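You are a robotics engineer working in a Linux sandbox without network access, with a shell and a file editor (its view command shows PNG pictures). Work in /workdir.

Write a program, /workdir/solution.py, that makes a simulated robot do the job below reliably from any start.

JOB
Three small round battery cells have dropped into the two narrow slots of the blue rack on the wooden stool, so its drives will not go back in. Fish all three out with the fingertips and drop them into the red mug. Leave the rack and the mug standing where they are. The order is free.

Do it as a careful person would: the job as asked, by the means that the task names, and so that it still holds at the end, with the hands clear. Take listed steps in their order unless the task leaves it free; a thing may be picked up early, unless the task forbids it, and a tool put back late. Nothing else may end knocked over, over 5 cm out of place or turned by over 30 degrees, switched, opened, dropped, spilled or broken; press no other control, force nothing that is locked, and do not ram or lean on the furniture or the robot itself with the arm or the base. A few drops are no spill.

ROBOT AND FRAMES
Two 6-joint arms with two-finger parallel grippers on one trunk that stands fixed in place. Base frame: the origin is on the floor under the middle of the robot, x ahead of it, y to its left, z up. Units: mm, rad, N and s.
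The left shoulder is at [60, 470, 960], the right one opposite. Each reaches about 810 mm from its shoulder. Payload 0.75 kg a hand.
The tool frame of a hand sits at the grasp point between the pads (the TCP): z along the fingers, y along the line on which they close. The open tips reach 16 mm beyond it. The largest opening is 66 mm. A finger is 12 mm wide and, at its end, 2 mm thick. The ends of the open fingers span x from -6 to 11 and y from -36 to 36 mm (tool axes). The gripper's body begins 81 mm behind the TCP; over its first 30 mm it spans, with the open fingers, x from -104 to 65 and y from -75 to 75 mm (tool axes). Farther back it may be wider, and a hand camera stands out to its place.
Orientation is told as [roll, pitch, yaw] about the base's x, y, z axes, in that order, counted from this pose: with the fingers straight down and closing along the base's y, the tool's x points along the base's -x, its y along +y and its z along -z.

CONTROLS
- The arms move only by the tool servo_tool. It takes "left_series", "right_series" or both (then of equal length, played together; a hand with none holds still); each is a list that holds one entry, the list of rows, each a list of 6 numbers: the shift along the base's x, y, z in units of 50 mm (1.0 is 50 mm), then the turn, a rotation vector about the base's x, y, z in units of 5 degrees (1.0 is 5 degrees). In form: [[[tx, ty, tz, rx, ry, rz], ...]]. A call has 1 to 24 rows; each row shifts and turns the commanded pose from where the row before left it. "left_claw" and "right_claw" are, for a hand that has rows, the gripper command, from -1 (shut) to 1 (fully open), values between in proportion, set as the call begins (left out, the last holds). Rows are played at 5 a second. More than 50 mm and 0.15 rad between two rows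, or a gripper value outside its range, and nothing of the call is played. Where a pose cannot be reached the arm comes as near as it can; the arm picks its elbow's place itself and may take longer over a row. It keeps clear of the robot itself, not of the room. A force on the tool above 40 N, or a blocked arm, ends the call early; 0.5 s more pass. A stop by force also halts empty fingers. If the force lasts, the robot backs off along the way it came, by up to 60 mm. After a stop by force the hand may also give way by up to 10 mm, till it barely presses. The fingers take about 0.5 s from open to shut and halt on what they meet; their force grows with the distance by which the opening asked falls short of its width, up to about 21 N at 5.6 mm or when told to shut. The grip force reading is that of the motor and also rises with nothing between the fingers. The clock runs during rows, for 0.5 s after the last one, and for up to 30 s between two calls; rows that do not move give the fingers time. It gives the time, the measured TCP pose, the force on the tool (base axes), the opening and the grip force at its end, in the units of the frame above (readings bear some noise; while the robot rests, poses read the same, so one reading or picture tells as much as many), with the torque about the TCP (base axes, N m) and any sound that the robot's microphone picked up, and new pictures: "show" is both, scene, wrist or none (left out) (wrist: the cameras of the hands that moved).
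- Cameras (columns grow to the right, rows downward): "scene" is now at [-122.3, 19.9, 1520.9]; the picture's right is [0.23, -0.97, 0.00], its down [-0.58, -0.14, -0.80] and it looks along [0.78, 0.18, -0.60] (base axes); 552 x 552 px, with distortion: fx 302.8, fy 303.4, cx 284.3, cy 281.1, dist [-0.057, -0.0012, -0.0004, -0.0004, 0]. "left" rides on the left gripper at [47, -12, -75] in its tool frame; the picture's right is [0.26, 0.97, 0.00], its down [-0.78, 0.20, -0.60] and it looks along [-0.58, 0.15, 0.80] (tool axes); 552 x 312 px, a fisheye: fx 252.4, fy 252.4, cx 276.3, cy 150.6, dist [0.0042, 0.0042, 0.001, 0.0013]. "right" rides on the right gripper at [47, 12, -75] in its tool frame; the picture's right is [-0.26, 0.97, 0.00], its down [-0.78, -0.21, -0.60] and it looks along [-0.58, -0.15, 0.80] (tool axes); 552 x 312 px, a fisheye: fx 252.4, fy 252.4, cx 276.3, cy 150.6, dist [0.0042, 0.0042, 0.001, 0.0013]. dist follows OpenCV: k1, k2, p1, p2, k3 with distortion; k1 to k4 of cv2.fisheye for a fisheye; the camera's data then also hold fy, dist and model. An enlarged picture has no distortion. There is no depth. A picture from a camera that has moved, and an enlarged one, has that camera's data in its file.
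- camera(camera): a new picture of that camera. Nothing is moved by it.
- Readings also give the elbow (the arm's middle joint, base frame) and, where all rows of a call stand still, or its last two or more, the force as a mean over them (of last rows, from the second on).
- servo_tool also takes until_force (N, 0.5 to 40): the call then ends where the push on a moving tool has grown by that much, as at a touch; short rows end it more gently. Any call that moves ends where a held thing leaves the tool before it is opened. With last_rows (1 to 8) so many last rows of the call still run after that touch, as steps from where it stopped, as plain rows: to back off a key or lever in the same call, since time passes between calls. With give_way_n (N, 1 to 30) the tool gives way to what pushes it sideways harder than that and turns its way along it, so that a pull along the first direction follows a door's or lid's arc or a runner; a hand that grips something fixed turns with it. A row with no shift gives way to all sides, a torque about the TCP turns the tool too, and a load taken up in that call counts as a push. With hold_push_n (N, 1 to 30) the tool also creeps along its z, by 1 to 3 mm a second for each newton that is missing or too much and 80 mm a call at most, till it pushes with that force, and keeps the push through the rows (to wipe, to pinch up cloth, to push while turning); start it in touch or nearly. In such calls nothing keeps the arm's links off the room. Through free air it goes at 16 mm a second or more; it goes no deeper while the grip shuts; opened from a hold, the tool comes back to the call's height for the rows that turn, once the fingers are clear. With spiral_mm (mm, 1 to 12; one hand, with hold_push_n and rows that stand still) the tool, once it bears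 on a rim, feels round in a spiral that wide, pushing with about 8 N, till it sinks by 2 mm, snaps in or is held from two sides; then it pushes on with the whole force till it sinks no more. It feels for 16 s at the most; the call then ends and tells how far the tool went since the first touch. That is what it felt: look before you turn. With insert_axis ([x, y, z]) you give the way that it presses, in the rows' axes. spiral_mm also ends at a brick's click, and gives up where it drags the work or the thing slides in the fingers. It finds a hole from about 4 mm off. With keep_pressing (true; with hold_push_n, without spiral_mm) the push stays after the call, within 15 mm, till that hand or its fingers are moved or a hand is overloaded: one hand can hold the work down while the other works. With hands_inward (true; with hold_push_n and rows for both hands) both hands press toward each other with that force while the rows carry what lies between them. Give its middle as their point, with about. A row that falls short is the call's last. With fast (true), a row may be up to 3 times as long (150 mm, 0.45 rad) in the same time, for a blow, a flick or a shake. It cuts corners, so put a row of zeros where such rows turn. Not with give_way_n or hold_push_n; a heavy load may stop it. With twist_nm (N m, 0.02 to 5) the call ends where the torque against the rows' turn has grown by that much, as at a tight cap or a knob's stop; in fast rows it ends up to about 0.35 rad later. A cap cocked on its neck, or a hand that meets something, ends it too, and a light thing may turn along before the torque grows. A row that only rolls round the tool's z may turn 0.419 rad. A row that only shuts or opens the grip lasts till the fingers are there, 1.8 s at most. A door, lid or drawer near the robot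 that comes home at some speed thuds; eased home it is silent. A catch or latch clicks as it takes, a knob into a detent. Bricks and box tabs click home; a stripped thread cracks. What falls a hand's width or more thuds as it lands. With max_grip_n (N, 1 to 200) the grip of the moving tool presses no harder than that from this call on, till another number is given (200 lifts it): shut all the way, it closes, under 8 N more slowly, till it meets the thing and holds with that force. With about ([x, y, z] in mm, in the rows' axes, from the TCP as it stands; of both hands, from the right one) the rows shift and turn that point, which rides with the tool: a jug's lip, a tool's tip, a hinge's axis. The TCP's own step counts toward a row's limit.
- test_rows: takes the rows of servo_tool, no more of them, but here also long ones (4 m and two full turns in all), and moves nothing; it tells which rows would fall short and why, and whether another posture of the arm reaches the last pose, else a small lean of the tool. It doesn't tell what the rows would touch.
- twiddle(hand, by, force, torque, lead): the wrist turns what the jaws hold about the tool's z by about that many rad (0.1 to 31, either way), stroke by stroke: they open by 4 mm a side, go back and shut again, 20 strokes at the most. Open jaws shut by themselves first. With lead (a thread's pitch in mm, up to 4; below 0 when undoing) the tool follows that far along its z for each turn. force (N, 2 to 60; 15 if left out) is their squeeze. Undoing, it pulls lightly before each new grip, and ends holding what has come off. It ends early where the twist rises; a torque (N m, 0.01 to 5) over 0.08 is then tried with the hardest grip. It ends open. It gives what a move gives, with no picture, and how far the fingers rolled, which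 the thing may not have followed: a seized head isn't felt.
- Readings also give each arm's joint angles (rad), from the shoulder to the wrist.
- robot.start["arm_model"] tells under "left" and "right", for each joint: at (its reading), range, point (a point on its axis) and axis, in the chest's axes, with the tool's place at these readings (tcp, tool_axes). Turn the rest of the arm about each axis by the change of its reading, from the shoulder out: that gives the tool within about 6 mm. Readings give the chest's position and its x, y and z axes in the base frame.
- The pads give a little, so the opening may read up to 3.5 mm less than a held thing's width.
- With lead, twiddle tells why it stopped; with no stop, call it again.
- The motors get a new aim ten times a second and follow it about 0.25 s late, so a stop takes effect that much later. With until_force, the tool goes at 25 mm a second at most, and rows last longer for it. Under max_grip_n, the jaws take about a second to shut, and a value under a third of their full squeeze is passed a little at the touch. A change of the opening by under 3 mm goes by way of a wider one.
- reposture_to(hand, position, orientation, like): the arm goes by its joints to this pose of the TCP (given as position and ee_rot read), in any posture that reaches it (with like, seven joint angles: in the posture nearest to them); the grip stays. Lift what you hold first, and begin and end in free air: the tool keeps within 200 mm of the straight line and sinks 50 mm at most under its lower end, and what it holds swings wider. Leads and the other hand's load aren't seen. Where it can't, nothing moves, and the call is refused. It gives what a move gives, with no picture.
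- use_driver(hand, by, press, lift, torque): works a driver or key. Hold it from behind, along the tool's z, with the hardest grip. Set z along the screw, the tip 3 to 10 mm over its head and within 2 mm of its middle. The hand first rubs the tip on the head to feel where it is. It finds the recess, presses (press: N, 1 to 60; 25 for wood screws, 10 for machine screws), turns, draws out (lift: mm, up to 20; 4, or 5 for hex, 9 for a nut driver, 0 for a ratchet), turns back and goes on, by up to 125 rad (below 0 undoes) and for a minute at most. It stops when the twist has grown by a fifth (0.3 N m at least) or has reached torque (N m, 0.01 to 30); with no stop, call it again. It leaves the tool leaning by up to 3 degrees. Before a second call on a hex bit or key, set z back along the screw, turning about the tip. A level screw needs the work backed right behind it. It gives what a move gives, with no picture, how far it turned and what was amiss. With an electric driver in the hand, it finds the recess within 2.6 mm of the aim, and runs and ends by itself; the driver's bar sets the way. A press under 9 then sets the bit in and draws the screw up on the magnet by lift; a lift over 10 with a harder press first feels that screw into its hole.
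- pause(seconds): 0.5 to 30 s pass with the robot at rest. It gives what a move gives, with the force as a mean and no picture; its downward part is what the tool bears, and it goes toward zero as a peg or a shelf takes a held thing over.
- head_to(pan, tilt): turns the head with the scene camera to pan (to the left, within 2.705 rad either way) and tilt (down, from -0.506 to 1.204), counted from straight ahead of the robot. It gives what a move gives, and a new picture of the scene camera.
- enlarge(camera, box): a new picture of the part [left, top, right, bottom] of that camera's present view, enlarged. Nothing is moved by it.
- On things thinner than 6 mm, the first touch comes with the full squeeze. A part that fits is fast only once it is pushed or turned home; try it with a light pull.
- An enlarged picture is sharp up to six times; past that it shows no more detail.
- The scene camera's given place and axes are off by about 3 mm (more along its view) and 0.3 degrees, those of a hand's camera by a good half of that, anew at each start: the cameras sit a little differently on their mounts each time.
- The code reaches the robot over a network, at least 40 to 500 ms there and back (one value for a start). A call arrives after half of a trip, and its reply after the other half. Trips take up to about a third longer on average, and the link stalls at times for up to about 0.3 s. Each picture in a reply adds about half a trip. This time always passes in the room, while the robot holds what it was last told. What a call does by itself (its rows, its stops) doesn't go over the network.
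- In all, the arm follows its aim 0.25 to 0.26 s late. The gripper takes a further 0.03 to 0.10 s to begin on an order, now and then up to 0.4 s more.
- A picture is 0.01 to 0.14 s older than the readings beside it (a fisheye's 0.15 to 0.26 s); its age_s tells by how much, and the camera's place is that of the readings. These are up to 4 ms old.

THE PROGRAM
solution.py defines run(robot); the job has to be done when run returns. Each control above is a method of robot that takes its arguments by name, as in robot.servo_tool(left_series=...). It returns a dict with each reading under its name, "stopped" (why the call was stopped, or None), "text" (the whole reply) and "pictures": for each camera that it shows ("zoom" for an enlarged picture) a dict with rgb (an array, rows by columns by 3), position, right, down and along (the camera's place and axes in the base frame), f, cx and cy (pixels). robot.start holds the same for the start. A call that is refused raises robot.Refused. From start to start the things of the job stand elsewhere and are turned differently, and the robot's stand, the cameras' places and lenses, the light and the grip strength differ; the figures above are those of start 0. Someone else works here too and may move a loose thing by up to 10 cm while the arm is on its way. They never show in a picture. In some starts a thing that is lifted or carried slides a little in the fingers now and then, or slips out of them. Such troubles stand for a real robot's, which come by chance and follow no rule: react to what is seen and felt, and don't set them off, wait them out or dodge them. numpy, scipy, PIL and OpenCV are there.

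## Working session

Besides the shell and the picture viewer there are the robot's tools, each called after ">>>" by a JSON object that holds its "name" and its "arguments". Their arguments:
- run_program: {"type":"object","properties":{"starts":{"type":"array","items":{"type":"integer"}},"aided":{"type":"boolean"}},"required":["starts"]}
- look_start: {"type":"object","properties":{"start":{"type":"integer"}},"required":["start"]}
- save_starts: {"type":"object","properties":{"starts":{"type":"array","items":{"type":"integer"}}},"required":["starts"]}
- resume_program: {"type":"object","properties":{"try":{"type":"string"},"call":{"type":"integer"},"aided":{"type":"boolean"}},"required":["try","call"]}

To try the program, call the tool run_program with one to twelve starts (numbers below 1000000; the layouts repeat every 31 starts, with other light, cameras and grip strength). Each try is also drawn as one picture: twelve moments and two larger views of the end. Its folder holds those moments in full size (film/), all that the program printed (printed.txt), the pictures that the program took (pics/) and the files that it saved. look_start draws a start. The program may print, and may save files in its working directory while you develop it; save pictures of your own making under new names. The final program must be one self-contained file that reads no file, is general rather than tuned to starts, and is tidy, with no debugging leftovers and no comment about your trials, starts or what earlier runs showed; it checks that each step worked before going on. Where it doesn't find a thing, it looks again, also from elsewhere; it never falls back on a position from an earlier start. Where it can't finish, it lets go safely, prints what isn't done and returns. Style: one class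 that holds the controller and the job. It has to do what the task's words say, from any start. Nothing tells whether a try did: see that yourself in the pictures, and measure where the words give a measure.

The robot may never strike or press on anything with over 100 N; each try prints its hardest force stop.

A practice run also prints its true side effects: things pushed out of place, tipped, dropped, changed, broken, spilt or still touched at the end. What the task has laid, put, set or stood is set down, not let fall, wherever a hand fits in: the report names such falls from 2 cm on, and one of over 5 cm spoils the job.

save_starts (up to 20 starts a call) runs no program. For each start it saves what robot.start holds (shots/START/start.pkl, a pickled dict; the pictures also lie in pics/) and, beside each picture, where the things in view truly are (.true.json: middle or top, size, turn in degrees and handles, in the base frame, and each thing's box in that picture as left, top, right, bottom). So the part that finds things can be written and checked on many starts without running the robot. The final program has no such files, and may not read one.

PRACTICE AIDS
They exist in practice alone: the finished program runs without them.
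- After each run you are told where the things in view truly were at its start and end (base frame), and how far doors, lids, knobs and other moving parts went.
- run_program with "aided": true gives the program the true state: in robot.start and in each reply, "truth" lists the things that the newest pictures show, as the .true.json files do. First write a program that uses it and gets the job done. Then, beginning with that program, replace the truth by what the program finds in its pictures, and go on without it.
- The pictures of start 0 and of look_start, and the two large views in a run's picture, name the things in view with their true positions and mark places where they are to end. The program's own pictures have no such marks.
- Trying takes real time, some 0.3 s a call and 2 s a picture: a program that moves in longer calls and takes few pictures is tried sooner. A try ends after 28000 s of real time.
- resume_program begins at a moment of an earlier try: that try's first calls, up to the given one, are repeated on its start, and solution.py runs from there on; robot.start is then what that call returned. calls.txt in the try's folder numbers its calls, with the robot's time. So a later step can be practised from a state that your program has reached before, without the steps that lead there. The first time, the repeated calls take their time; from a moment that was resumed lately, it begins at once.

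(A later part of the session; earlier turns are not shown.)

```bash
cd /workdir && sed -n 400,900p main.py; cat hook.py; cat t1.py; cat mont.py
```

```text
            near = np.array([self.azimuth(arm, goal[:3, 3]) * arm.axes[0, 2], 0.7, 1.2, 0, 0.8, 0])
        joints = near + arm.bias[:6]
        for _ in range(40):
            pose, jacobian = self.forward(arm, joints)
            error = step_between(shifted(pose, arm.bias[6:]), goal)
            if np.abs(error * [1, 1, 1, 200, 200, 200]).max() < 0.01:
                return joints - arm.bias[:6]
            change = np.linalg.lstsq(jacobian, error, rcond=None)[0]
            joints = joints + change * min(1, 0.3 / np.abs(change).max())
        return None

    def reaches(self, arm, goal):
        joints = self.solve(arm, goal)
        return (joints is not None and joints[2] >= LEAST_ELBOW and joints[4] >= LEAST_WRIST
                and np.all(joints > arm.limits[:, 0] + 0.02) and np.all(joints < arm.limits[:, 1] - 0.02))

    @staticmethod
    def within_span(arm, positions, directions):
        """A quick test of reach: is the wrist near enough to the shoulder?"""
        shoulder, elbow, wrist = arm.pivots[[1, 2, 4]]
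        forearm = turn(arm.axes[2] * (LEAST_ELBOW + arm.bias[2] - arm.zero[2])) @ (wrist - elbow)
        wrists = positions - arm.bias[6:] - np.linalg.norm(arm.tool[:3, 3] - wrist) * directions
        return np.linalg.norm(wrists - shoulder, axis=-1) < np.linalg.norm(elbow + forearm - shoulder)

    @staticmethod
    def azimuth(arm, point):
        offset = point - arm.bias[6:] - arm.pivots[1]
        return np.arctan2(offset[1], offset[0])

    def learn_pose(self, arm, seen, noise):
        """Take a tool pose that a picture showed into the arm's bias (a Kalman step)."""
        arm.doubt = arm.doubt + np.diag([0.002] * 6 + [1.0] * 3) ** 2
        slope = np.hstack([self.forward(arm, self.joints(arm) + arm.bias[:6])[1], np.eye(6, 3)])
        gain = arm.doubt @ slope.T @ np.linalg.inv(slope @ arm.doubt @ slope.T + np.diag(noise) ** 2)
        before = arm.bias
        for _ in range(3):
            arm.bias = before + gain @ (step_between(self.pose(arm), seen) + slope @ (arm.bias - before))
        arm.doubt = arm.doubt - gain @ slope @ arm.doubt

    # ---------------------------------------------------------------- motion

    def play(self, arm, rows, gap=None):
        """Send rows (mm and rad); False if the robot cut them short."""
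        rows = (np.array(rows) / np.r_[[50] * 3, [np.radians(5)] * 3]).tolist()
        claw = {} if gap is None else {arm.name + "_claw": float(np.clip(2 * gap / FULL_GAP - 1, -1, 1))}
        for first in range(0, len(rows), 24):
            self.reading = self.robot.servo_tool(**{arm.name + "_series": [rows[first:first + 24]]}, **claw)
            if self.reading["stopped"] or "out of reach" in self.reading["text"]:
                arm.command, arm.in_step = self.joints(arm), False
                return False
        return True

    def grip(self, arm, gap):
        self.play(arm, np.zeros((3, 6)), gap)

    def move(self, arm, goals, speed=150, gap=None):
        """Lead the true tool straight through the goals, with each joint's friction allowed for."""
        start, target = self.pose(arm), self.joints(arm)
        turned_at, lag = target, target - arm.command
        side, moved = np.zeros(6, int), np.zeros(6, bool)
        commands = [arm.command]
        for goal in goals:
            step = step_between(start, goal)
            length = max(np.linalg.norm(step[:3]), 250 * np.linalg.norm(step[3:]))
            count = 1 + int(length / (0.2 * speed))
            for share in np.arange(1, count + 1) / count:
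                last, target = target, self.solve(arm, nudged(start, step * share), target)
                if target is None:
                    raise RuntimeError(f"the {arm.name} arm has no way to its goal")
                moving = np.abs(target - turned_at) > 0.001
                side = np.where(moving, target < turned_at, side)
                lag = np.where(moving, arm.lag[side, range(6)], lag)
                turned_at, moved = np.where(moving, target, turned_at), moved | moving
                if np.abs(last - lag - commands[-1]).max() > 0.01:
                    commands.append(last - lag)
                commands.append(target - lag)
            start = goal
        rows = []
        for first, second in zip(commands, commands[1:]):
            step = step_between(self.forward(arm, first)[0], self.forward(arm, second)[0])
            parts = 1 + int(max(np.linalg.norm(step[:3]) / 48, np.linalg.norm(step[3:]) / 0.14))
            rows += [step / parts] * parts
        arm.command = commands[-1]
        if not self.play(arm, rows + [np.zeros(6)], gap):
            raise RuntimeError(f"the {arm.name} arm was stopped on its way")
        miss = np.clip(self.joints(arm) - target, -0.02, 0.02)
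        arm.lag[side, range(6)] += 0.5 * miss * moved

    def settle(self, arm, goal, tolerance, speed=60):
        """Move to goal, and correct until the fingertips are within tolerance (tool axes)."""
        for _ in range(5):
            self.move(arm, [goal], speed)
            if np.all(np.abs(to_local(goal, to_world(self.pose(arm), TIP)) - TIP) < tolerance):
                return True
        return False

    def park(self, arm):
        """Take a hand back, out of the head's sight; a joint move makes its command known again."""
        azimuth = 0.72 * arm.axes[0, 2]
        goal = tips_at(leaning(azimuth, 0.2), arm.pivots[1] + 320 * heading(azimuth) + 90 * UP)
        if arm.in_step:
            self.move(arm, [goal], 220)
            return
        joints = self.solve(arm, goal)
        read = self.forward(arm, joints)[0]
        angles = Rotation.from_matrix(read[:3, :3] @ leaning(0, 0).T).as_euler("xyz")
        self.reading = self.robot.reposture_to(hand=arm.name, position=read[:3, 3].tolist(),
                                               orientation=angles.tolist(), like=np.insert(joints, 2, 0).tolist())
        arm.command, arm.in_step, arm.lag = joints, True, JOINT_LAG.copy()

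    # --------------------------------------------------------------- looking

    def scene_zoom(self, point, radius):
        """An enlarged head picture of what lies within radius of a point."""
        camera = self.scene
        offset = point - camera["position"]
        depth = offset @ camera["along"]
        plane = np.array([offset @ camera["right"], offset @ camera["down"]]) / depth
        plane *= 1 + camera.get("dist", [0])[0] * (plane @ plane)
        middle, half = camera["f"] * plane + [camera["cx"], camera["cy"]], camera["f"] * radius / depth
        size = np.array(camera["rgb"].shape[1::-1])
        half = int(min(half, size.min() // 2))
        middle = np.clip(middle.astype(int), half, size - half)
        box = np.r_[middle - half, middle + half].tolist()
        return make_view(self.robot.enlarge(camera="scene", box=box)["pictures"]["zoom"])

    def hand_zoom(self, arm):
        """An undistorted picture from a hand, placed where the hand is believed to be."""
        height, width = self.robot.start["pictures"][arm.name]["rgb"].shape[:2]
        box = [(width - height) // 2, 0, (width + height) // 2, height]
        view = make_view(self.robot.enlarge(camera=arm.name, box=box)["pictures"]["zoom"])
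        view.pose = self.pose(arm) @ arm.mount
        return view

    def mask_fingers(self, arm, view):
        for side in (-1, 1):
            view.usable[hull_mask(view, to_world(self.pose(arm), finger_points(self.gap(arm), side)), 3)] = 0

    def calibrate_camera(self, arm, view):
        """Find from the fingertips' outline how the camera sits on the hand."""
        tool, outline = self.pose(arm), finger_outline(self.gap(arm))
        seen, share, _ = fit_outline(view, lambda eye: outline, tool, [3, 3, 3, 0, 0, 0], (18, 12, 8, 4, 3))
        if share < 0.55:
            return False
        arm.mount = np.linalg.inv(seen) @ view.pose
        view.pose = tool @ arm.mount
        return True

    def locate_hand(self, arm, view):
        """Find from the rack's outline where the hand truly is."""
        for reaches in ((12, 8, 5, 4), (50, 35, 25, 15, 10, 6, 4, 4), (90, 70, 50, 35, 25, 15, 10, 6, 4, 4)):
            seen, share, count = fit_outline(view, rack_outline, self.rack, [15] * 3 + [0.05] * 3, reaches)
            if share > 0.65 and count >= 35:
                view.pose = self.rack @ np.linalg.inv(seen) @ view.pose
                self.learn_pose(arm, view.pose @ np.linalg.inv(arm.mount), [0.2] * 3 + [0.002] * 3)
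                return True
        return False

    def find_rack(self):
        """Try the blue patches of the head's picture, turning the head if none is the rack."""
        for head in (self.reading["head pan, tilt"], (0, 0.85), (0.6, 0.7), (-0.6, 0.7), (0, 0.4)):
            self.reading = self.robot.head_to(pan=head[0], tilt=head[1])
            self.scene = self.reading["pictures"]["scene"]
            whole = make_view(self.scene)
            _, _, stats, middles = cv2.connectedComponentsWithStats((whole.blue > 0.18).astype(np.uint8))
            for label in 1 + np.argsort(-stats[1:, cv2.CC_STAT_AREA])[:4]:
                ray = rays_through(whole, middles[label])
                area = 4 * RACK_HALF[0] * (RACK_HALF[1] * abs(ray[2]) + 1.2 * RACK_HALF[2] * np.hypot(*ray[:2]))
                distance = whole.f * np.sqrt(area / stats[label, cv2.CC_STAT_AREA] / (ray @ whole.pose[:3, 2]) ** 3)
                if distance < 1600 and self.fit_rack_near(whole.pose[:3, 3] + distance * ray):
                    return
        raise RuntimeError("the rack is not to be seen")

    def fit_rack_near(self, point):
        view = self.scene_zoom(point, 170)
        patches, _ = cv2.findContours((view.blue > 0.18).astype(np.uint8), cv2.RETR_EXTERNAL, cv2.CHAIN_APPROX_SIMPLE)
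        patch = cv2.moments(cv2.convexHull(max(patches, key=cv2.contourArea))) if patches else {"m00": 0}
        if patch["m00"] < 1000:
            return False
        eye = view.pose[:3, 3]
        ray = rays_through(view, np.array([patch["m10"], patch["m01"]]) / patch["m00"])
        sight = ray * np.linalg.norm(point - eye)
        corners = np.array(list(product((-1, 1), repeat=3))) * (RACK_HALF - 1)
        fits = []
        for yaw in np.radians(np.arange(-90, 90, 15)):
            rotation = turn(UP * yaw)
            shape = cv2.convexHull(project(view, eye + sight + corners @ rotation.T).astype(np.float32))
            middle = eye + sight * np.sqrt(cv2.contourArea(shape) / patch["m00"])
            fits.append(fit_outline(view, rack_outline, pose_of(rotation, middle - UP * RACK_HALF),
                                    [30, 30, 30, 0, 0, 0.15], (20, 12, 6, 4, 3)))
        pose, share, count = max(fits, key=lambda fit: fit[2])
        if share > 0.6 and count > 80:
            self.rack = pose
            return True
        return False

    def find_mug(self, view):
        """The mug's pose on the rack's table, as a head picture shows it, or None."""
        grid = np.array(list(product(range(-300, 301, 6), range(-300, 301, 6), (0,)))) + self.rack[:3, 3]
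        eye = view.pose[:3, 3] - self.rack[:3, 3]
        facing = np.arctan2(eye[1], eye[0])
        wall = [MUG_RADIUS * heading(facing + a) + z * UP for a in np.linspace(-1.1, 1.1, 5) for z in (12, 50, 88)]
        mouth = [22 * heading(a) + MUG_HEIGHT * UP for a in np.arange(6.0)]
        red = (view.red > 0.5).astype(np.float32)
        pale = ((view.red < 0.22) & (view.blue < 0.05) & (view.rgb.min(2) > 80)).astype(np.float32)
        score = (sample(red, project(view, grid[:, None] + wall)).sum(1)
                 + sample(pale, project(view, grid[:, None] + mouth)).sum(1))
        guess = pose_of(position=grid[score.argmax()])
        pose, _, count = fit_outline(view, mug_outline, guess, [15, 15, 0, 0, 0, 0], (14, 8, 5, 4), 2)
        if count < 22:
            return None
        handle = np.where(hull_mask(view, self.mug_points(pose), 2), 0, np.sign(view.red - 0.42)).astype(np.float32)
        poses = [nudged(pose, np.r_[0, 0, 0, 0, 0, yaw]) for yaw in np.radians(np.arange(0, 360, 5))]
        pixels = project(view, np.array([to_world(trial, handle_points()) for trial in poses]))
        return poses[sample(cv2.blur(handle, (7, 7)), pixels).sum(1).argmax()]

    @staticmethod
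    def mug_points(pose):
        ring = MUG_RADIUS * heading(np.arange(24) * np.pi / 12)
        return to_world(pose, np.vstack([ring, ring + MUG_HEIGHT * UP]))

    def off_wood(self, view):
        """How far each pixel's hue is from that of the seat right round the rack."""
        logs = np.log(view.rgb + 5)
        hue = logs[..., :2] - logs[..., 1:]
        ring = project(view, to_world(self.rack, 100 * heading(np.arange(0, 6.28, 0.03))))[None]
        bare = (sample(view.usable, ring) > 0.99) & (sample(view.blue, ring) < 0) & (sample(view.red, ring) < 0.45)
        if bare.sum() < 10:
            return None
        return np.linalg.norm(hue - np.median(sample(hue, ring)[bare], axis=0), axis=-1)

    def find_seat(self, view):
        """The stool's seat: the disc round the rack that holds most wood and least else."""
        steps = np.arange(-400, 401, 5)
        grid = np.stack([*np.meshgrid(steps, steps), np.zeros((len(steps),) * 2)], -1) + self.rack[:3, 3]
        wood = np.where(self.off_wood(view) < 0.15, 1, -3).astype(np.float32)
        wood[(view.blue > 0.1) | (view.red > 0.45) | hull_mask(view, self.mug_points(self.mug), 2)] = 0
        plan = sample(wood, project(view, grid))
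        best = -np.inf
        for cells in range(22, 50):
            disc = cv2.getStructuringElement(cv2.MORPH_ELLIPSE, (2 * cells + 1,) * 2).astype(np.float32)
            score = cv2.filter2D(plan, -1, disc, borderType=cv2.BORDER_CONSTANT)
            score[np.linalg.norm(grid - self.rack[:3, 3], axis=-1) > 5 * cells] = -np.inf
            if score.max() > best:
                best = score.max()
                self.seat = SimpleNamespace(centre=grid.reshape(-1, 3)[score.argmax()], radius=5 * cells)

    def mark_foreign(self, view, with_seat=True):
        """Mark pixels that are neither rack nor seat with 1, those that are with -1, the unsure with 0."""
        height, width = view.usable.shape
        rays = rays_through(view, np.stack(np.meshgrid(np.arange(width), np.arange(height)), -1))
        eye = view.pose[:3, 3]
        view.depth, top, slot, side = cast_on_rack(to_local(self.rack, eye), rays @ self.rack[:3, :3])
        foreign = np.zeros((height, width), np.float32)
        off_wood = self.off_wood(view) if with_seat else None
        if off_wood is not None:
            reach = np.linalg.norm(eye + view.depth[..., None] * rays - self.seat.centre, axis=-1)
            foreign = np.clip((off_wood - 0.2) / 0.06, -1, np.where(reach < self.seat.radius - 5, 1, 0))
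            foreign[cv2.dilate((view.red > 0.58).astype(np.uint8), np.ones((5, 5))) > 0] = 0
            foreign[hull_mask(view, self.mug_points(self.mug), 3)] = 0
            handle = to_world(self.mug, handle_points())
            thickness = 22 * view.f / np.linalg.norm(handle[5] - eye)
< truncated lines 263-336 >
...np.argwhere(ridge)[:, ::-1]
            pixels = pixels[::1 + len(pixels) // 100]
            rays.append(rays_through(view, pixels))
            eyes.append(np.tile(view.pose[:3, 3], (len(pixels), 1)))
        return np.vstack(eyes), np.vstack(rays)

    def survey(self):
        """With the hands parked, find rack, mug and seat afresh; gives the head's view of them."""
        for _ in range(3):
            if self.rack is None:
                self.find_rack()
            seat = self.seat
            view = self.scene_zoom(*((seat.centre + 35 * UP, seat.radius + 25) if seat else (self.rack[:3, 3], 300)))
            rack, share, _ = fit_outline(view, rack_outline, self.rack, [10, 10, 0, 0, 0, 0.1], (15, 8, 4, 3))
            self.rack = rack if share > 0.6 else None
            self.mug = None if self.rack is None else self.find_mug(view)
            if self.mug is not None:
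                if seat is None:
                    self.find_seat(view)
                    view = self.scene_zoom(self.seat.centre + 35 * UP, self.seat.radius + 25)
                return view
            self.rack = self.seat = None
        raise RuntimeError("the mug is not to be seen")

    def look_over_rack(self, arm):
        """Bring an open hand above the rack, and measure its camera and its true place there."""
        top = to_world(self.rack, RACK_TOP * UP)
        azimuth = self.azimuth(arm, top)
        for height, swing in ((125, 0), (150, 0.25), (105, -0.25)):
            poses = (tips_at(leaning(azimuth + swing, 0.2), top + height * UP - back * heading(azimuth))
                     for back in range(50, 300, 15))
            goal = next((pose for pose in poses if self.reaches(arm, pose)), None)
            if goal is None:
                continue
            self.move(arm, [goal], 200, FULL_GAP)
            view = self.hand_zoom(arm)
            if self.calibrate_camera(arm, view):
                self.mask_fingers(arm, view)
                if self.locate_hand(arm, view):
                    return view
        raise RuntimeError(f"the {arm.name} hand's camera does not make out the rack")

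    # -------------------------------------------------------------- planning

    def clearance(self, points, cells):
        """Distance of points from the seat, the rack, the mug and the given cells."""
        distances = [points[..., 2] - self.rack[2, 3] + 3, rack_distance(to_local(self.rack, points)),
                     mug_distance(to_local(self.mug, points)) - 2]
        return np.min(distances + [cell_distance(cell, points) for cell in cells], axis=0)

    def plan_grasp(self, arm, cell):
        """The best way for this arm to pinch a cell by its sides, or None."""
        azimuth = self.azimuth(arm, cell.centre)
        rotations, tips, merits = [], [], []
        for lean, swing in product(np.radians(np.arange(8, 54, 4)), np.radians(np.arange(-75, 76, 5))):
            natural = leaning(azimuth + swing, lean)
            fingers = natural[:, 2]
            if not self.within_span(arm, cell.centre - 30 * fingers, fingers):
                continue
            closing = unit(np.cross(fingers, cell.axis))
            closing *= 1 if closing @ heading(azimuth + np.pi / 2) > 0 else -1
            roll = np.arccos(np.clip(closing @ heading(azimuth + np.pi / 2), -1, 1))
            for along, depth in product((-18, -14, -9, -4, 0, 4, 9, 14, 18, 21), (3, 5, 7, 10)):
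                rotations.append(np.c_[np.cross(closing, fingers), closing, fingers])
                tips.append(cell.centre + along * cell.axis + depth * fingers)
                lever = abs(along) * np.hypot(*cell.axis[:2])
                merits.append(0.45 * min(depth, 7) + 0.05 * depth + 0.3 * min(CELL_HALF - abs(along), 10)
                              - 0.1 * lever - 2 * lean - roll - 3 * abs(closing[2]))
        if not rotations:
            return None
        rotations, tips, merits = np.array(rotations), np.array(tips), np.array(merits)
        keep = self.within_span(arm, tips - rotations @ TIP, rotations[:, :, 2]) & (self.clearance(tips, []) > 3)
        rotations, tips, merits = rotations[keep], tips[keep], merits[keep]
        gaps = (20, 22, 25, 28, 34)
        rooms = np.array([self.clearance(tips[:, None] + (hand_points(gap) - TIP) @ rotations.transpose(0, 2, 1),
                                         self.cells).min(1, initial=np.inf) for gap in gaps])
        shut = self.clearance(tips[:, None] + (hand_points(12) - TIP) @ rotations.transpose(0, 2, 1), [])
        rooms = np.minimum(rooms, shut.min(1, initial=np.inf))
        scores = np.where(rooms > 0.5, merits + np.minimum(rooms, 4) + 0.15 * rooms, -np.inf)
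        for index in np.argsort(-scores, axis=None)[:60]:
            g, k = np.unravel_index(index, scores.shape)
            pose = tips_at(rotations[k], tips[k])
            if scores[g, k] > -np.inf and self.reaches(arm, pose) and self.reaches(arm, shifted(pose, 45 * UP)):
                return SimpleNamespace(arm=arm, cell=cell, pose=pose, gap=gaps[g], room=rooms[g, k],
                                       score=scores[g, k])
        return None

    def plan_release(self, arm, held):
        """The lowest pose that puts the held cell (points, tool frame) into the mug's mouth, or None."""
        mouth = to_world(self.mug, MUG_HEIGHT * UP)
        azimuth = self.azimuth(arm, mouth)
        hand = hand_points(24)
        options = []
        for lean, short in product(np.radians(np.arange(16, 76, 2)), (0, 2, 4, 6)):
            rotation = leaning(azimuth, lean)
            pose = pose_of(rotation, mouth - short * heading(azimuth) - rotation @ held.mean(0))
            cell = to_world(pose, held) - mouth
            room = MUG_RADIUS - MUG_WALL - np.hypot(cell[:, 0], cell[:, 1]).max()
            for height in np.arange(-38, 6, 2) - cell[:, 2].min():
                goal = shifted(pose, height * UP)
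                if (room > 3 and self.within_span(arm, goal[:3, 3], goal[:3, 2])
                        and self.clearance(to_world(goal, hand), self.cells).min() > 5):
                    options.append((min(room, 12) - 0.3 * short - 0.1 * height - 3 * lean, goal))
        options.sort(key=lambda option: -option[0])
        return next((goal for _, goal in options if self.reaches(arm, goal)), None)

    def leaned_to_reach(self, arm, pose):
        """The pose, leaned outward about the fingertips no more than the arm's reach needs."""
        tips = to_world(pose, TIP)
        outward = heading(self.azimuth(arm, tips))
        for back, extra in product(range(0, 60, 3), np.radians(np.arange(0, 40, 2))):
            trial = tips_at(turn(np.cross(outward, UP) * extra) @ pose[:3, :3], tips - back * outward)
            if self.within_span(arm, trial[:3, 3], trial[:3, 2]) and self.reaches(arm, trial):
                return trial
        raise RuntimeError(f"the {arm.name} arm does not reach that far")

    # ------------------------------------------------------------------- job

    def holding(self, arm):
        return 7 < self.gap(arm) < 19

    def pinch(self, grasp):
        """Close in on a cell by looks of the hand's camera, and shut on it; gives it in the tool frame."""
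        arm, cell, goal = grasp.arm, grasp.cell, grasp.pose
        fingers = goal[:3, 2]
        free = (cell_points(cell.centre, cell.axis)[:, 2].max() + 7 - to_world(goal, TIP)[2]) / -fingers[2]
        self.move(arm, [shifted(goal, -(free + 45) * fingers), shifted(goal, -(free + 15) * fingers)], 120, grasp.gap)
        for back in (free, free / 3, 0):
            view = self.hand_zoom(arm)
            self.mask_fingers(arm, view)
            if not self.locate_hand(arm, view) and cell.level > 0:
                raise RuntimeError("the rack is not where it was seen")
            self.mark_foreign(view, with_seat=cell.level == 0)
            seen = self.refine_cell([view], cell.level, cell.state, (1.5, 1.5, 0, 0))
            if seen.share < 0.5:
                raise RuntimeError("the cell is not where it was seen")
            goal, cell = shifted(goal, seen.centre - cell.centre), seen
            if not self.settle(arm, shifted(goal, -back * fingers), (2, 1.2, 4 if back else 2), 40):
                raise RuntimeError("the hand does not come to rest at the cell")
        self.grip(arm, 0)
        if not self.holding(arm):
            raise RuntimeError("the fingers did not close on the cell")
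        held = to_local(self.pose(arm), cell_points(cell.centre, cell.axis))
        return held - [0, held[:, 1].mean(), 0]

    def carry(self, arm, held):
        """Lift the held cell clear, take it to the mug and let go inside its mouth."""
        pose = self.pose(arm)
        clear = shifted(pose, max(self.rack[2, 3] + RACK_TOP + 6 - to_world(pose, held)[:, 2].min(), 20) * UP)
        self.move(arm, [self.leaned_to_reach(arm, clear)], 70)
        rim = self.mug[2, 3] + MUG_HEIGHT

        def above_rim(low):
            return self.leaned_to_reach(arm, shifted(low, max(rim + 15 - to_world(low, held)[:, 2].min(), 0) * UP))

        self.move(arm, [above_rim(clear)], 120)
        if not self.holding(arm):
            raise RuntimeError("the cell slipped out while it was lifted")
        mug = self.find_mug(self.scene_zoom(self.seat.centre + 35 * UP, self.seat.radius + 25))
        if mug is not None:
            self.mug = mug
        view = self.hand_zoom(arm)
        self.mask_fingers(arm, view)
        self.locate_hand(arm, view)
        goal = self.plan_release(arm, held)
        if goal is None:


# ---- development hook
import pickle as _pk, time as _tm, traceback as _tb
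np.set_printoptions(precision=1, suppress=True, linewidth=220)
_LOG=[];_J=[None]
def _p(*a):
    j=_J[0];print('[%5.1f #%d]'%(j.reading.get('time',0) if j else 0,len(_LOG)-1),*a)
class _Spy:
    def __init__(s,r): s._r=r;s.start=r.start;s.Refused=r.Refused;_LOG.append(('start',{},r.start))
    def __getattr__(s,n):
        def f(**k):
            try: o=getattr(s._r,n)(**k)
            except s.Refused as e:
                _p('REFUSED',n,e);raise
            _LOG.append((n,k,o))
            ex=[l for l in o['text'].split('\n') if not l.startswith(('time','left_','right_','chest','head pan','right joints','left joints')) and 'times;' not in l]
            if o['stopped'] or ex: _p('!!',n,o['stopped'],ex)
            return o
        return f
def _wrap(name,show):
    f=getattr(CellJob,name,None)
    if f is None: return
    def g(self,*a,**k):
        t=_tm.process_time();r=f(self,*a,**k);t=_tm.process_time()-t
        try: m=show(self,r,*a,**k)
        except Exception as e: m='hook error %r'%e
        if m is not None: _p(name,m,'(%.1fs)'%t if t>.5 else '')
        return r
    setattr(CellJob,name,g)
def _cell(s,c): return '%s ax%s lv%d sup%.0f sh%.2f'%(to_local(s.rack,c.centre),np.round(c.axis@s.rack[:3,:3],2).tolist(),c.level,c.support,c.share)
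def _lean(p): return np.degrees(np.arccos(-p[2,2]))
def _mv(s,r,arm,goals,*a,**k):
    g=goals[-1];p=s.pose(arm)
    return '%s tips %s lean %.0f err %s q %s F %.0f gap %.1f'%(arm.name[0],to_local(s.rack,to_world(p,TIP)) if s.rack is not None else '',_lean(p),to_local(g,to_world(p,TIP))-TIP,np.round(s.joints(arm),2).tolist(),np.linalg.norm(s.reading[arm.name+'_force']),s.gap(arm))
_wrap('move',_mv)
_wrap('grip',lambda s,r,arm,g,*a,**k:'%s gap %.1f force %.1f'%(g,s.gap(arm),s.reading[arm.name+'_grasp_force']))
_wrap('find_cells',lambda s,r,v,*a:' | '.join(_cell(s,c) for c in r))
_wrap('refine_cell',lambda s,r,v,l,st,fr:_cell(s,r) if fr[0]<2 else None)
_wrap('find_mug',lambda s,r,v,*a:'none' if r is None else '%s yaw %.0f box-middle %s rel %s'%(r[:3,3],np.degrees(np.arctan2(r[1,0],r[0,0])),to_world(r,np.array([19.,0,0])),to_local(s.rack,r[:3,3])))
_wrap('find_seat',lambda s,r,v:'%s r %d'%(to_local(s.rack,s.seat.centre),s.seat.radius))
_wrap('survey',lambda s,r:'rack %s yaw %.1f'%(s.rack[:3,3],np.degrees(np.arctan2(s.rack[1,0],s.rack[0,0]))))
_wrap('calibrate_camera',lambda s,r,arm,v:'%s %s share %.2f'%(r,arm.mount[:3,3],_F[0][1]))
_wrap('locate_hand',lambda s,r,arm,v,*a,**k:'%s share %.2f n %d tips %s bias %s %s'%(r,_F[0][1],_F[0][2],to_local(s.rack,to_world(s.pose(arm),TIP)),np.round(arm.bias[:6]*1e3),arm.bias[6:]))
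_wrap('plan_grasp',lambda s,r,arm,c,*a:arm.name+' none' if r is None else '%s tips %s lean %.0f z %s y %s gap %d room %.1f score %.1f'%(arm.name,to_local(s.rack,to_world(r.pose,TIP)),_lean(r.pose),np.round(r.pose[:3,2]@s.rack[:3,:3],2).tolist(),np.round(r.pose[:3,1]@s.rack[:3,:3],2).tolist(),r.gap,r.room,r.score))
_wrap('plan_release',lambda s,r,arm,h:arm.name+' none' if r is None else '%s tips-mug %s cell-mug %s lean %.0f'%(arm.name,to_world(r,TIP)-s.mug[:3,3],to_world(r,h.mean(0))-s.mug[:3,3],_lean(r)))
_F=[None];_fo=fit_outline
def fit_outline(*a,**k):
    _F[0]=_fo(*a,**k);return _F[0]
def run(robot):
    _LOG.clear();_J[0]=None
    try:
        _J[0]=CellJob(_Spy(robot));_J[0].run()
    except Exception:
        print(_tb.format_exc())
    finally:
        _pk.dump(_LOG,open('log.pkl','wb'))
        print('\n'*3+'.'*1500)
        print('delivered',_J[0].delivered)
import pickle,sys
exec(open('main.py').read()+open('hook.py').read())
ims=[]
for s in (3,11,19,30):
    L=pickle.load(open(f'runs/007_start{s}/log.pkl','rb'))
    Z={t:o for t,o in L[::-1]}
    class R:
        start=L[0][1]
        def enlarge(s,camera,box): return R.nxt
    j=CellJob(R());_J[0]=j
    r=np.array([x for x in R.start['truth'] if x['name']=='disk rack'][0]['centre'])
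    R.nxt=Z['rack'];t=_tm.time();print(j.fit_rack_near(r+[20,0,-30]),j.rack[:3,3],r,_tm.time()-t,[(x['centre'],x['yaw']) for x in R.start['truth'] if x['name']=='mug'])
    R.nxt=Z['stool'];v=j.survey()
    j.reading=Z['view'];R.nxt=Z['w'];a=j.arms[0];w=j.hand_zoom(a);j.calibrate_camera(a,w);j.mask_fingers(a,w);j.locate_hand(a,w)
    j.mark_foreign(v);j.mark_foreign(w)
    ims.append(np.vstack([cv2.resize((x.foreign*127+127).astype('u1'),(400,400)) for x in(v,w)]))
    j.mark_foreign(w,False)
    j.cells=j.find_cells([v,w])
    for c in j.cells:
        for a in j.arms:
            g=j.plan_grasp(a,c)
            if g: j.plan_release(a,to_local(g.pose,cell_points(c.centre,c.axis)))
cv2.imwrite('/tmp/a.png',np.hstack(ims))
import sys
from PIL import Image, ImageDraw
def mont(files,out,cols=3,size=552):
    ims=[Image.open(f).convert('RGB') for f in files]
    ims=[i.resize((size,int(i.height*size/i.width)),Image.LANCZOS) for i in ims]
    rows=[ims[i:i+cols] for i in range(0,len(ims),cols)]
    H=[max(i.height for i in r) for r in rows]
    M=Image.new('RGB',(size*min(cols,len(ims)),sum(H)));y=0;k=0
    for r,h in zip(rows,H):
        for j,i in enumerate(r):
            ImageDraw.Draw(i).text((3,3),files[k].replace('runs/','').replace('pics/',''),fill=(255,255,0));k+=1
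            M.paste(i,(j*size,y))
        y+=h
    M.save(out)
if __name__=='__main__':
    mont(sys.argv[3:],'/tmp/a.png',int(sys.argv[1]),int(sys.argv[2]))
```

```bash
cd /workdir && sed -n 660,738p main.py; echo ...........; sed -n 896,937p main.py
```

```text
            handle = to_world(self.mug, handle_points())
            thickness = 22 * view.f / np.linalg.norm(handle[5] - eye)
            mask = cv2.polylines(np.zeros((height, width), np.uint8), [project(view, handle).astype(np.int32)],
                                 False, 1, int(thickness))
            foreign[mask > 0] = 0
            foreign[cv2.dilate((top | slot | side).astype(np.uint8), np.ones((5, 5))) > 0] = 0
        foreign[side] = -1.0 * (view.blue[side] > 0.15)
        for part in (top, slot):
            seen = view.blue[part & (view.usable > 0) & (view.blue > 0.05)]
            if len(seen) > 50:
                foreign[part] = np.clip(2 - 4.5 * view.blue[part] / np.median(seen), -1, 1)
        view.foreign = (foreign * view.usable).astype(np.float32)

    def rate_cells(self, views, level, states, rows):
        """How well resting cells agree with the views, and how much of them is seen."""
        centres, axes = resting_cells(self.rack[2, 3] + level, states)
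        support, seen = np.sum([cell_support(view, centres, axes, rows) for view in views], axis=0)
        core = np.linspace(CELL_RADIUS - CELL_HALF, CELL_HALF - CELL_RADIUS, 5)
        room = rack_distance(to_local(self.rack, centres[:, None] + core[:, None] * axes[:, None])).min(1)
        possible = room > CELL_RADIUS - 2
        if level == RACK_TOP:
            possible &= np.all(np.abs(to_local(self.rack, centres)[:, :2]) < RACK_HALF[:2], axis=1)
            possible &= room < CELL_RADIUS + 2
        return np.where(possible, support, -np.inf), seen

    def refine_cell(self, views, level, state, freedom):
        """Climb to the state that agrees best with the views."""
        moves = np.array(list(product(*[(0, -step, step) if step else (0,) for step in freedom])))
        for scale in (1, 1, 1, 0.5, 0.5, 0.5, 0.25, 0.25, 0.12, 0.12):
            trials = state + scale * moves
            support, seen = self.rate_cells(views, level, trials, 36)
            best = support.argmax()
            state = trials[best]
        centres, axes = resting_cells(self.rack[2, 3] + level, state[None])
        return SimpleNamespace(centre=centres[0], axis=axes[0], level=level, state=state, freedom=freedom,
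                               support=support[best], share=support[best] / max(seen[best], 1))

    def find_cells(self, views):
        """Explain the foreign patches of the views by cells that stand, lie or lean."""
        attitudes = (([0], [0], (2, 2, 0, 0), 1.0),
                     ([90], range(0, 360, 15), (2, 2, 0, 0.1), 1.0),
                     ([20, 40, 60, 75], range(0, 360, 30), (2, 2, 0.1, 0.15), 0.88))
        cells = []
        while len(cells) < CELL_COUNT:
            eyes, rays = self.foreign_rays(views)
            if not len(rays):
                break
            found = []
            for level, (tilts, azimuths, freedom, weight) in product((0, SLOT_FLOOR, RACK_TOP), attitudes):
                angles = np.radians(list(product(tilts, azimuths)))
                centres, axes = resting_cells(self.rack[2, 3] + level, np.c_[0 * angles, angles])
                anchors = centres + 14 * axes
                spots = eyes + rays * ((anchors[:, None, 2] - eyes[:, 2]) / rays[:, 2])[..., None]
                states = np.c_[(spots - anchors[:, None])[..., :2].reshape(-1, 2), angles.repeat(len(rays), 0)]
                support, _ = self.rate_cells(views, level, states, 8)
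                if support.max() > 40:
                    cell = self.refine_cell(views, level, states[support.argmax()], freedom)
                    if cell.support > 120 and cell.share > 0.55:
                        found.append((weight * cell.support, cell))
            if not found:
                break
            cell = max(found, key=lambda entry: entry[0])[1]
            cells.append(cell)
            for view in views:
                covered = hull_mask(view, cell_points(cell.centre, cell.axis), 3)
                view.foreign[covered] = np.minimum(view.foreign[covered], 0)
        return cells

    @staticmethod
    def foreign_rays(views):
        """Origins and directions of rays through the middles of the foreign patches."""
        eyes, rays = [], []
        for view in views:
            inside = cv2.distanceTransform((view.foreign > 0).astype(np.uint8), cv2.DIST_L2, 3)
            ridge = (inside * view.depth / view.f > 2) & (inside > cv2.dilate(inside, np.ones((5, 5))) - 1.2)
            pixels = np.argwhere(ridge)[:, ::-1]
            pixels = pixels[::1 + len(pixels) // 100]
            rays.append(rays_through(view, pixels))
            eyes.append(np.tile(view.pose[:3, 3], (len(pixels), 1)))
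...........
        view = self.hand_zoom(arm)
        self.mask_fingers(arm, view)
        self.locate_hand(arm, view)
        goal = self.plan_release(arm, held)
        if goal is None:
            raise RuntimeError("the mug is out of reach")
        self.move(arm, [above_rim(goal)], 120)
        self.settle(arm, goal, (3, 3, 3), 60)
        view = self.hand_zoom(arm)
        self.scene_zoom(self.mug[:3, 3] + 60 * UP, 140)
        if not self.holding(arm):
            raise RuntimeError("the cell slipped out on the way to the mug")
        self.grip(arm, 22)
        self.delivered += 1

    def withdraw(self, arm):
        """Draw the fingers back the way they point, then up, and park."""
        pose = self.pose(arm)
        back = shifted(pose, -35 * pose[:3, 2] + 10 * UP)
        rise = max(self.rack[2, 3] + MUG_HEIGHT + 70 - back[2, 3], 0)
        self.move(arm, [back, self.leaned_to_reach(arm, shifted(back, rise * UP - 30 * pose[:3, 2]))], 100)
        self.park(arm)

    def run(self):
        for arm in self.arms:
            self.park(arm)
        for _ in range(3):
            arm = self.arms[0]
            views = [self.survey(), self.look_over_rack(arm)]
            self.mark_foreign(views[0])
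            self.mark_foreign(views[1], False)
            self.cells = self.find_cells(views)
            cell = max(self.cells, key=lambda c: c.level)
            grasp = self.plan_grasp(arm, cell)
            held = self.pinch(grasp)
            self.cells = [other for other in self.cells if other is not cell]
            self.carry(arm, held)
            self.withdraw(arm)


def run(robot):
    CellJob(robot).run()
```

```bash
cd /workdir && cat main.py hook.py > solution.py && python3 -c "import solution"
```

```text
(no output)
```

>>> {"name": "run_program", "arguments": {"starts": [3], "aided": true}}

```text
start 3: the program ran to its end; ended at 127 s after 76 calls; force stops 0; side effects: none; picture: runs/009_start3/film.png
truly, at the start (base frame, mm): rechargeable cell middle [530.0, -148.0, 769.0], turned -45.0 degrees; mug middle [560.0, -42.0, 786.0], turned 125.0 degrees; rechargeable cell middle [488.0, -106.0, 769.0], turned -45.0 degrees; rechargeable cell middle [509.0, -128.0, 791.0], turned -45.0 degrees; disk rack middle [488.0, -148.0, 761.0], turned -45.0 degrees
truly, at the end (base frame, mm): mug middle [559.0, -42.0, 786.0], turned 125.0 degrees; rechargeable cell middle [562.0, -65.0, 761.0], turned -97.0 degrees; disk rack middle [488.0, -148.0, 761.0], turned -45.0 degrees
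 r tips [-30.5  31.9 138.9] lean 8 err [-0.1  1.4  0.8] q [0.7, 0.71, 1.06, 0.02, 1.23, -0.05] F 9 gap 12.9 
[113.4 #68] find_mug [569.3 -54.6 734.7] yaw 120 box-middle [559.8 -38.2 734.7] rel [ -7.1 123.2   0. ] 
[113.4 #69] locate_hand True share 0.96 n 93 tips [-30.2  31.4 139.2] bias [  3.  -7.   1. -14.  14. -39.] [ 0.3  2.4 -6.7] 
[113.4 #69] plan_release right tips-mug [-0.3 -0.2 87.6] cell-mug [ 0.   0.  82.4] lean 22 
[116.8 #70] move r tips [ -6.6 119.4 132.5] lean 23 err [ 6.3 -0.9  6.1] q [0.68, 0.9, 0.77, 0.01, 1.07, 0.04] F 28 gap 12.6 
[118.7 #71] move r tips [ -6.8 123.   87.7] lean 22 err [-0.2 -0.3  0. ] q [0.68, 0.97, 0.78, 0.02, 1.0, 0.04] F 10 gap 12.6 
[121.3 #74] grip 22 gap 21.6 force 0.1 
[123.7 #75] move r tips [-10.2  99.9 178. ] lean 23 err [-1.2  0.9 -0.3] q [0.68, 0.78, 0.85, 0.02, 1.11, 0.04] F 20 gap 21.6 
[126.5 #76] move r tips [ -50.8 -211.6  329. ] lean 14 err [ -2.7  -1.  -13.5] q [0.71, -0.29, 1.81, 0.01, 1.38, 0.03] F 14 gap 21.6 



.....................................................................................................................................................................................................................................................................................................................................................................................................................................................................................................................................................................................................................................................................................................................................................................................................................................................................................................................................................................................................................................................................................................................................................................................................................................................................................................................................................................................................................................................................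.......................................................................................
delivered 3
```

```bash
cd /workdir && cut -c1-260 runs/009_start3/printed.txt
```

```text
[  4.8 #5] find_mug [568.8 -54.4 734.7] yaw 125 box-middle [557.9 -38.8 734.7] rel [ -7.8 122.7   0. ] 
[  4.8 #5] find_seat [-10.8  53.    0. ] r 160 
[  4.8 #6] survey rack [ 487.2 -146.4  734.7] yaw -45.2 (0.5s)
[  9.3 #7] move r tips [ -3.7 -50.5 169.9] lean 11 err [ 0.5 -3.1 -0. ] q [0.64, 0.36, 1.55, 0.0, 1.02, -0.01] F 15 gap 66.0 
[  9.3 #8] calibrate_camera True [ 48.   12.9 -77.6] share 0.87 
[  9.3 #8] locate_hand True share 0.84 n 126 tips [ -4.9 -51.  165.8] bias [ 10.   6.   3. -21.  -1. -30.] [ 0.2  0.5 -0.4] 
[  9.3 #8] find_cells [ 0.3 30.  52. ] ax[0.0, -1.0, 0.0] lv45 sup1264 sh1.00 | [-30.6  30.2  30.5] ax[0.0, 0.0, 1.0] lv6 sup680 sh0.97 | [30.5 30.8 30.5] ax[0.0, 0.0, 1.0] lv6 sup642 sh0.99 (1.5s)
[  9.3 #8] plan_grasp right tips [ 0.3 31.4 42.1] lean 8 z [0.01, 0.14, -0.99] y [-1.0, -0.0, -0.01] gap 22 room 4.3 score 10.9 (6.3s)
[ 20.1 #9] move r tips [ 0.3 22.5 74.7] lean 7 err [ 4.3 -0.1  5.4] q [0.64, 0.77, 1.16, 0.03, 1.08, -0.11] F 17 gap 21.9 
[ 20.1 #10] locate_hand True share 0.87 n 67 tips [ 0.8 23.3 75.4] bias [  9.   2.   6. -21.  -1. -32.] [ 1.   1.3 -1. ] 
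[ 20.1 #10] refine_cell [-0.1 29.9 52. ] ax[0.0, -1.0, 0.0] lv45 sup615 sh1.00 
[ 22.1 #11] move r tips [-0.6 29.  67.6] lean 8 err [-1.3  0.3 -1.6] q [0.64, 0.79, 1.14, 0.03, 1.06, -0.11] F 15 gap 21.9 
[ 22.1 #12] locate_hand True share 0.86 n 60 tips [-0.7 29.1 67.9] bias [  9.   1.   6. -21.  -1. -32.] [ 1.1  1.5 -0.9] 
[ 22.1 #12] refine_cell [-0.2 30.1 52. ] ax[0.0, -1.0, 0.0] lv45 sup613 sh1.00 
[ 24.3 #13] move r tips [-0.7 31.  50.3] lean 8 err [-0.6  0.5 -0.3] q [0.64, 0.83, 1.14, 0.03, 1.03, -0.11] F 10 gap 21.9 
[ 24.3 #14] locate_hand True share 0.79 n 46 tips [-0.4 31.1 50.1] bias [  9.   2.   6. -21.  -1. -32.] [ 1.2  1.4 -1.1] 
[ 24.3 #14] refine_cell [-0.3 29.7 52. ] ax[0.0, -1.0, 0.0] lv45 sup581 sh0.99 
[ 26.1 #15] move r tips [-0.  32.4 43.8] lean 8 err [-1.5 -0.2 -1.5] q [0.64, 0.84, 1.14, 0.03, 1.01, -0.11] F 5 gap 21.9 
[ 27.7 #16] grip 0 gap 12.6 force 27.8 
[ 29.4 #17] move r tips [-1.  30.5 59.7] lean 8 err [2.4 0.9 3.3] q [0.64, 0.81, 1.14, 0.04, 1.05, -0.12] F 8 gap 12.6 
[ 31.0 #18] move r tips [  0.   32.1 106.3] lean 8 err [ 0.5 -0.2  1.8] q [0.64, 0.76, 1.07, 0.03, 1.17, -0.11] F 9 gap 12.6 
[ 31.0 #19] find_mug [569.4 -54.5 734.7] yaw 120 box-middle [559.9 -38.1 734.7] rel [ -7.2 123.1   0. ] 
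[ 31.0 #20] locate_hand True share 0.88 n 82 tips [  0.5  31.6 106.8] bias [  8.   1.   3. -19.   1. -33.] [ 0.9  0.6 -1.8] 
[ 31.0 #20] plan_release right tips-mug [ 3.6  2.9 79.7] cell-mug [ 0.   0.  87.5] lean 22 (0.5s)
[ 34.7 #21] move r tips [ -7.5 125.8 111.7] lean 24 err [3.  0.5 2. ] q [0.68, 0.94, 0.77, 0.01, 1.01, 0.04] F 26 gap 12.6 
[ 36.3 #22] move r tips [ -8.9 126.5  79.8] lean 22 err [ 1.3  2.  -0.6] q [0.68, 1.01, 0.74, 0.02, 1.01, 0.03] F 22 gap 12.6 
[ 38.9 #25] grip 22 gap 21.6 force 0.1 
[ 41.6 #26] move r tips [ -8.9 105.3 180.6] lean 23 err [-2.9 -1.6 -2.5] q [0.67, 0.8, 0.8, 0.03, 1.14, 0.02] F 9 gap 21.6 
[ 44.4 #27] move r tips [ -51.  -214.   322.9] lean 13 err [ 0.6 -0.9 -8. ] q [0.71, -0.3, 1.85, 0.02, 1.36, 0.03] F 14 gap 21.6 
[ 44.4 #28] find_mug [569.1 -54.7 734.7] yaw 120 box-middle [559.6 -38.2 734.7] rel [ -7.2 123.    0. ] 
[ 44.4 #28] survey rack [ 487.  -146.6  734.7] yaw -45.1 
[ 47.3 #29] move r tips [ -5.2 -50.9 169.2] lean 12 err [ 1.2 -1.6  0.6] q [0.64, 0.35, 1.56, 0.02, 1.02, 0.03] F 15 gap 65.7 
[ 47.3 #30] calibrate_camera True [ 48.1  12.9 -77.7] share 0.83 
[ 47.3 #30] locate_hand True share 0.86 n 132 tips [ -6.6 -51.6 168.1] bias [  5.  -0.   7. -19.   1. -36.] [-0.4  2.7 -2.2] 
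[ 47.3 #30] find_cells [30.5 31.2 30.5] ax[0.0, 0.0, 1.0] lv6 sup787 sh0.98 | [-30.7  30.3  30.5] ax[0.0, 0.0, 1.0] lv6 sup690 sh0.98 (0.8s)
[ 47.3 #30] plan_grasp right tips [30.6 32.6 34.6] lean 8 z [0.01, 0.14, -0.99] y [-1.0, 0.1, 0.0] gap 22 room 4.1 score 10.9 (6.7s)
[ 58.3 #31] move r tips [27.5 22.9 70.3] lean 7 err [4.9 2.2 6. ] q [0.59, 0.8, 1.12, 0.03, 1.09, -0.06] F 22 gap 22.2 
[ 58.3 #32] locate_hand True share 0.94 n 67 tips [27.6 23.5 70.8] bias [  6.  -2.   9. -21.   2. -34.] [ 0.4  3.  -2.3] 
[ 58.3 #32] refine_cell [30.1 31.3 30.5] ax[0.0, 0.0, 1.0] lv6 sup360 sh0.97 
[ 60.4 #33] move r tips [29.7 33.2 64.8] lean 9 err [-4.7  0.6 -2.2] q [0.59, 0.82, 1.1, 0.04, 1.06, -0.07] F 16 gap 22.2 
[ 61.8 #34] move r tips [31.5 30.5 62.6] lean 8 err [-1.8 -1.4 -0.4] q [0.59, 0.82, 1.11, 0.04, 1.06, -0.07] F 24 gap 22.2 
[ 63.0 #35] move r tips [31.  29.7 61.6] lean 8 err [-0.8 -1.   0.5] q [0.59, 0.82, 1.11, 0.04, 1.06, -0.06] F 16 gap 22.2 
[ 63.0 #36] locate_hand True share 0.93 n 57 tips [31.  29.6 61.4] bias [  6.  -2.   9. -22.   2. -34.] [ 0.5  3.1 -2.3] 
[ 63.0 #36] refine_cell [30.1 32.4 30.5] ax[0.0, 0.0, 1.0] lv6 sup354 sh0.91 
[ 65.4 #37] move r tips [29.1 31.3 43.5] lean 8 err [1.2 0.9 0. ] q [0.59, 0.86, 1.11, 0.04, 1.04, -0.07] F 22 gap 22.2 
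[ 65.4 #38] locate_hand True share 0.93 n 42 tips [29.  31.5 43.8] bias [  6.  -2.   9. -21.   4. -33.] [ 1.   3.6 -2. ] 
[ 65.4 #38] refine_cell [29.8 31.  30.5] ax[0.0, 0.0, 1.0] lv6 sup354 sh0.97 
[ 67.6 #39] move r tips [28.9 31.6 33.2] lean 8 err [1.1 1.  1.3] q [0.59, 0.88, 1.11, 0.04, 1.01, -0.06] F 8 gap 22.2 
[ 69.2 #40] grip 0 gap 12.6 force 27.8 
[ 71.4 #41] move r tips [28.5 32.3 75. ] lean 8 err [1.  0.4 2.6] q [0.59, 0.81, 1.08, 0.04, 1.1, -0.06] F 8 gap 12.6 
[ 73.0 #42] move r tips [ 27.9  32.3 134.8] lean 8 err [0.9 1.1 1.8] q [0.59, 0.75, 1.0, 0.04, 1.25, -0.05] F 8 gap 12.6 
[ 73.0 #43] find_mug [569.1 -54.7 734.7] yaw 120 box-middle [559.6 -38.2 734.7] rel [ -7.2 123.    0. ] 
[ 73.0 #44] locate_hand True share 0.95 n 78 tips [ 28.4  31.5 135.2] bias [  6.  -5.   3. -21.   7. -35.] [-0.3  2.2 -4.7] 
[ 73.0 #44] plan_release right tips-mug [ 0.9  0.7 85. ] cell-mug [ 0.   0.  82.4] lean 22 
[ 76.5 #45] move r tips [ -7.  124.1 137.1] lean 24 err [ 0.4 -0.2  0.8] q [0.67, 0.91, 0.74, 0.02, 1.07, 0.03] F 29 gap 12.6 
[ 78.5 #46] move r tips [ -7.3 122.9  81.5] lean 22 err [2.4 0.1 2.8] q [0.68, 0.99, 0.77, 0.02, 1.0, 0.03] F 31 gap 12.6 
[ 80.9 #49] grip 22 gap 21.6 force 0.2 
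[ 83.3 #50] move r tips [-10.9  98.5 174.7] lean 21 err [1.4 0.9 2.3] q [0.68, 0.79, 0.83, 0.01, 1.15, 0.04] F 9 gap 21.6 
[ 86.0 #51] move r tips [ -52.1 -213.5  327. ] lean 14 err [ -0.3   0.2 -12. ] q [0.71, -0.3, 1.83, 0.02, 1.37, 0.02] F 13 gap 21.6 
[ 86.0 #52] find_mug [569.1 -54.7 734.7] yaw 120 box-middle [559.6 -38.3 734.7] rel [ -7.2 123.    0. ] 
[ 86.0 #52] survey rack [ 487.  -146.6  734.7] yaw -45.1 
[ 88.9 #53] move r tips [ -5.7 -50.4 171.6] lean 12 err [ 0.4 -1.3 -1.7] q [0.64, 0.36, 1.55, 0.02, 1.03, 0.03] F 15 gap 66.0 
[ 88.9 #54] calibrate_camera True [ 48.1  12.9 -77.7] share 0.75 
[ 88.9 #54] locate_hand True share 0.91 n 138 tips [ -6.3 -50.3 171.3] bias [  5.  -3.   2. -21.   8. -36.] [-0.6  2.8 -4.6] 
[ 88.9 #54] find_cells [-30.7  30.2  30.5] ax[0.0, 0.0, 1.0] lv6 sup687 sh0.98 
[ 88.9 #54] plan_grasp right tips [-30.7  31.6  34.6] lean 8 z [-0.0, 0.14, -0.99] y [-1.0, -0.01, 0.0] gap 22 room 4.1 score 10.9 (5.3s)
[ 97.7 #55] move r tips [-31.   21.8  74.3] lean 8 err [4.2 0.4 2. ] q [0.69, 0.75, 1.2, 0.03, 1.05, -0.06] F 18 gap 21.6 
[ 97.7 #56] locate_hand True share 0.96 n 65 tips [-30.8  22.1  74.5] bias [  3.  -4.   4. -18.  11. -37.] [ 0.1  3.9 -4.6] 
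[ 97.7 #56] refine_cell [-30.4  32.1  30.5] ax[0.0, 0.0, 1.0] lv6 sup317 sh0.87 
[ 99.9 #57] move r tips [-30.   27.7  60.7] lean 8 err [ 2.1 -0.3  1. ] q [0.7, 0.79, 1.18, 0.03, 1.03, -0.06] F 15 gap 21.6 
[101.1 #58] move r tips [-30.4  30.   60.6] lean 8 err [-0.1  0.   1.4] q [0.7, 0.79, 1.17, 0.03, 1.03, -0.06] F 22 gap 21.6 
[101.1 #59] locate_hand True share 0.94 n 58 tips [-30.4  29.9  60.9] bias [  3.  -5.   5. -16.  12. -39.] [ 0.7  4.  -4.2] 
[101.1 #59] refine_cell [-30.4  31.3  30.5] ax[0.0, 0.0, 1.0] lv6 sup326 sh0.92 
[103.3 #60] move r tips [-31.7  33.5  44.4] lean 8 err [-2.2  1.3 -0.3] q [0.7, 0.83, 1.17, 0.03, 0.99, -0.05] F 12 gap 21.6 
[104.7 #61] move r tips [-32.1  33.8  43.6] lean 8 err [-2.3  1.7  0.5] q [0.7, 0.83, 1.17, 0.03, 0.99, -0.06] F 25 gap 21.6 
[105.9 #62] move r tips [-30.8  32.2  43.6] lean 8 err [-0.7  0.3  0.3] q [0.7, 0.83, 1.17, 0.03, 0.99, -0.06] F 9 gap 21.6 
[105.9 #63] locate_hand True share 0.94 n 47 tips [-30.5  32.3  43.4] bias [  3.  -4.   5. -14.  13. -40.] [ 1.4  3.7 -4.1] 
[105.9 #63] refine_cell [-30.2  30.8  30.5] ax[0.0, 0.0, 1.0] lv6 sup324 sh0.94 
[108.1 #64] move r tips [-29.2  31.7  35.9] lean 8 err [ 0.3 -1.  -1.3] q [0.7, 0.84, 1.18, 0.03, 0.97, -0.06] F 5 gap 21.6 
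[109.8 #65] grip 0 gap 12.9 force 28.6 
[111.8 #66] move r tips [-28.4  31.4  76.3] lean 8 err [ 0.9 -0.6  4.2] q [0.7, 0.78, 1.15, 0.03, 1.07, -0.06] F 8 gap 12.9 
[113.4 #67] move r tips [-30.5  31.9 138.9] lean 8 err [-0.1  1.4  0.8] q [0.7, 0.71, 1.06, 0.02, 1.23, -0.05] F 9 gap 12.9 
[113.4 #68] find_mug [569.3 -54.6 734.7] yaw 120 box-middle [559.8 -38.2 734.7] rel [ -7.1 123.2   0. ] 
[113.4 #69] locate_hand True share 0.96 n 93 tips [-30.2  31.4 139.2] bias [  3.  -7.   1. -14.  14. -39.] [ 0.3  2.4 -6.7] 
[113.4 #69] plan_release right tips-mug [-0.3 -0.2 87.6] cell-mug [ 0.   0.  82.4] lean 22 
[116.8 #70] move r tips [ -6.6 119.4 132.5] lean 23 err [ 6.3 -0.9  6.1] q [0.68, 0.9, 0.77, 0.01, 1.07, 0.04] F 28 gap 12.6 
[118.7 #71] move r tips [ -6.8 123.   87.7] lean 22 err [-0.2 -0.3  0. ] q [0.68, 0.97, 0.78, 0.02, 1.0, 0.04] F 10 gap 12.6 
[121.3 #74] grip 22 gap 21.6 force 0.1 
[123.7 #75] move r tips [-10.2  99.9 178. ] lean 23 err [-1.2  0.9 -0.3] q [0.68, 0.78, 0.85, 0.02, 1.11, 0.04] F 20 gap 21.6 
[126.5 #76] move r tips [ -50.8 -211.6  329. ] lean 14 err [ -2.7  -1.  -13.5] q [0.71, -0.29, 1.81, 0.01, 1.38, 0.03] F 14 gap 21.6 



....................................................................................................................................................................................................................................................................
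delivered 3
```

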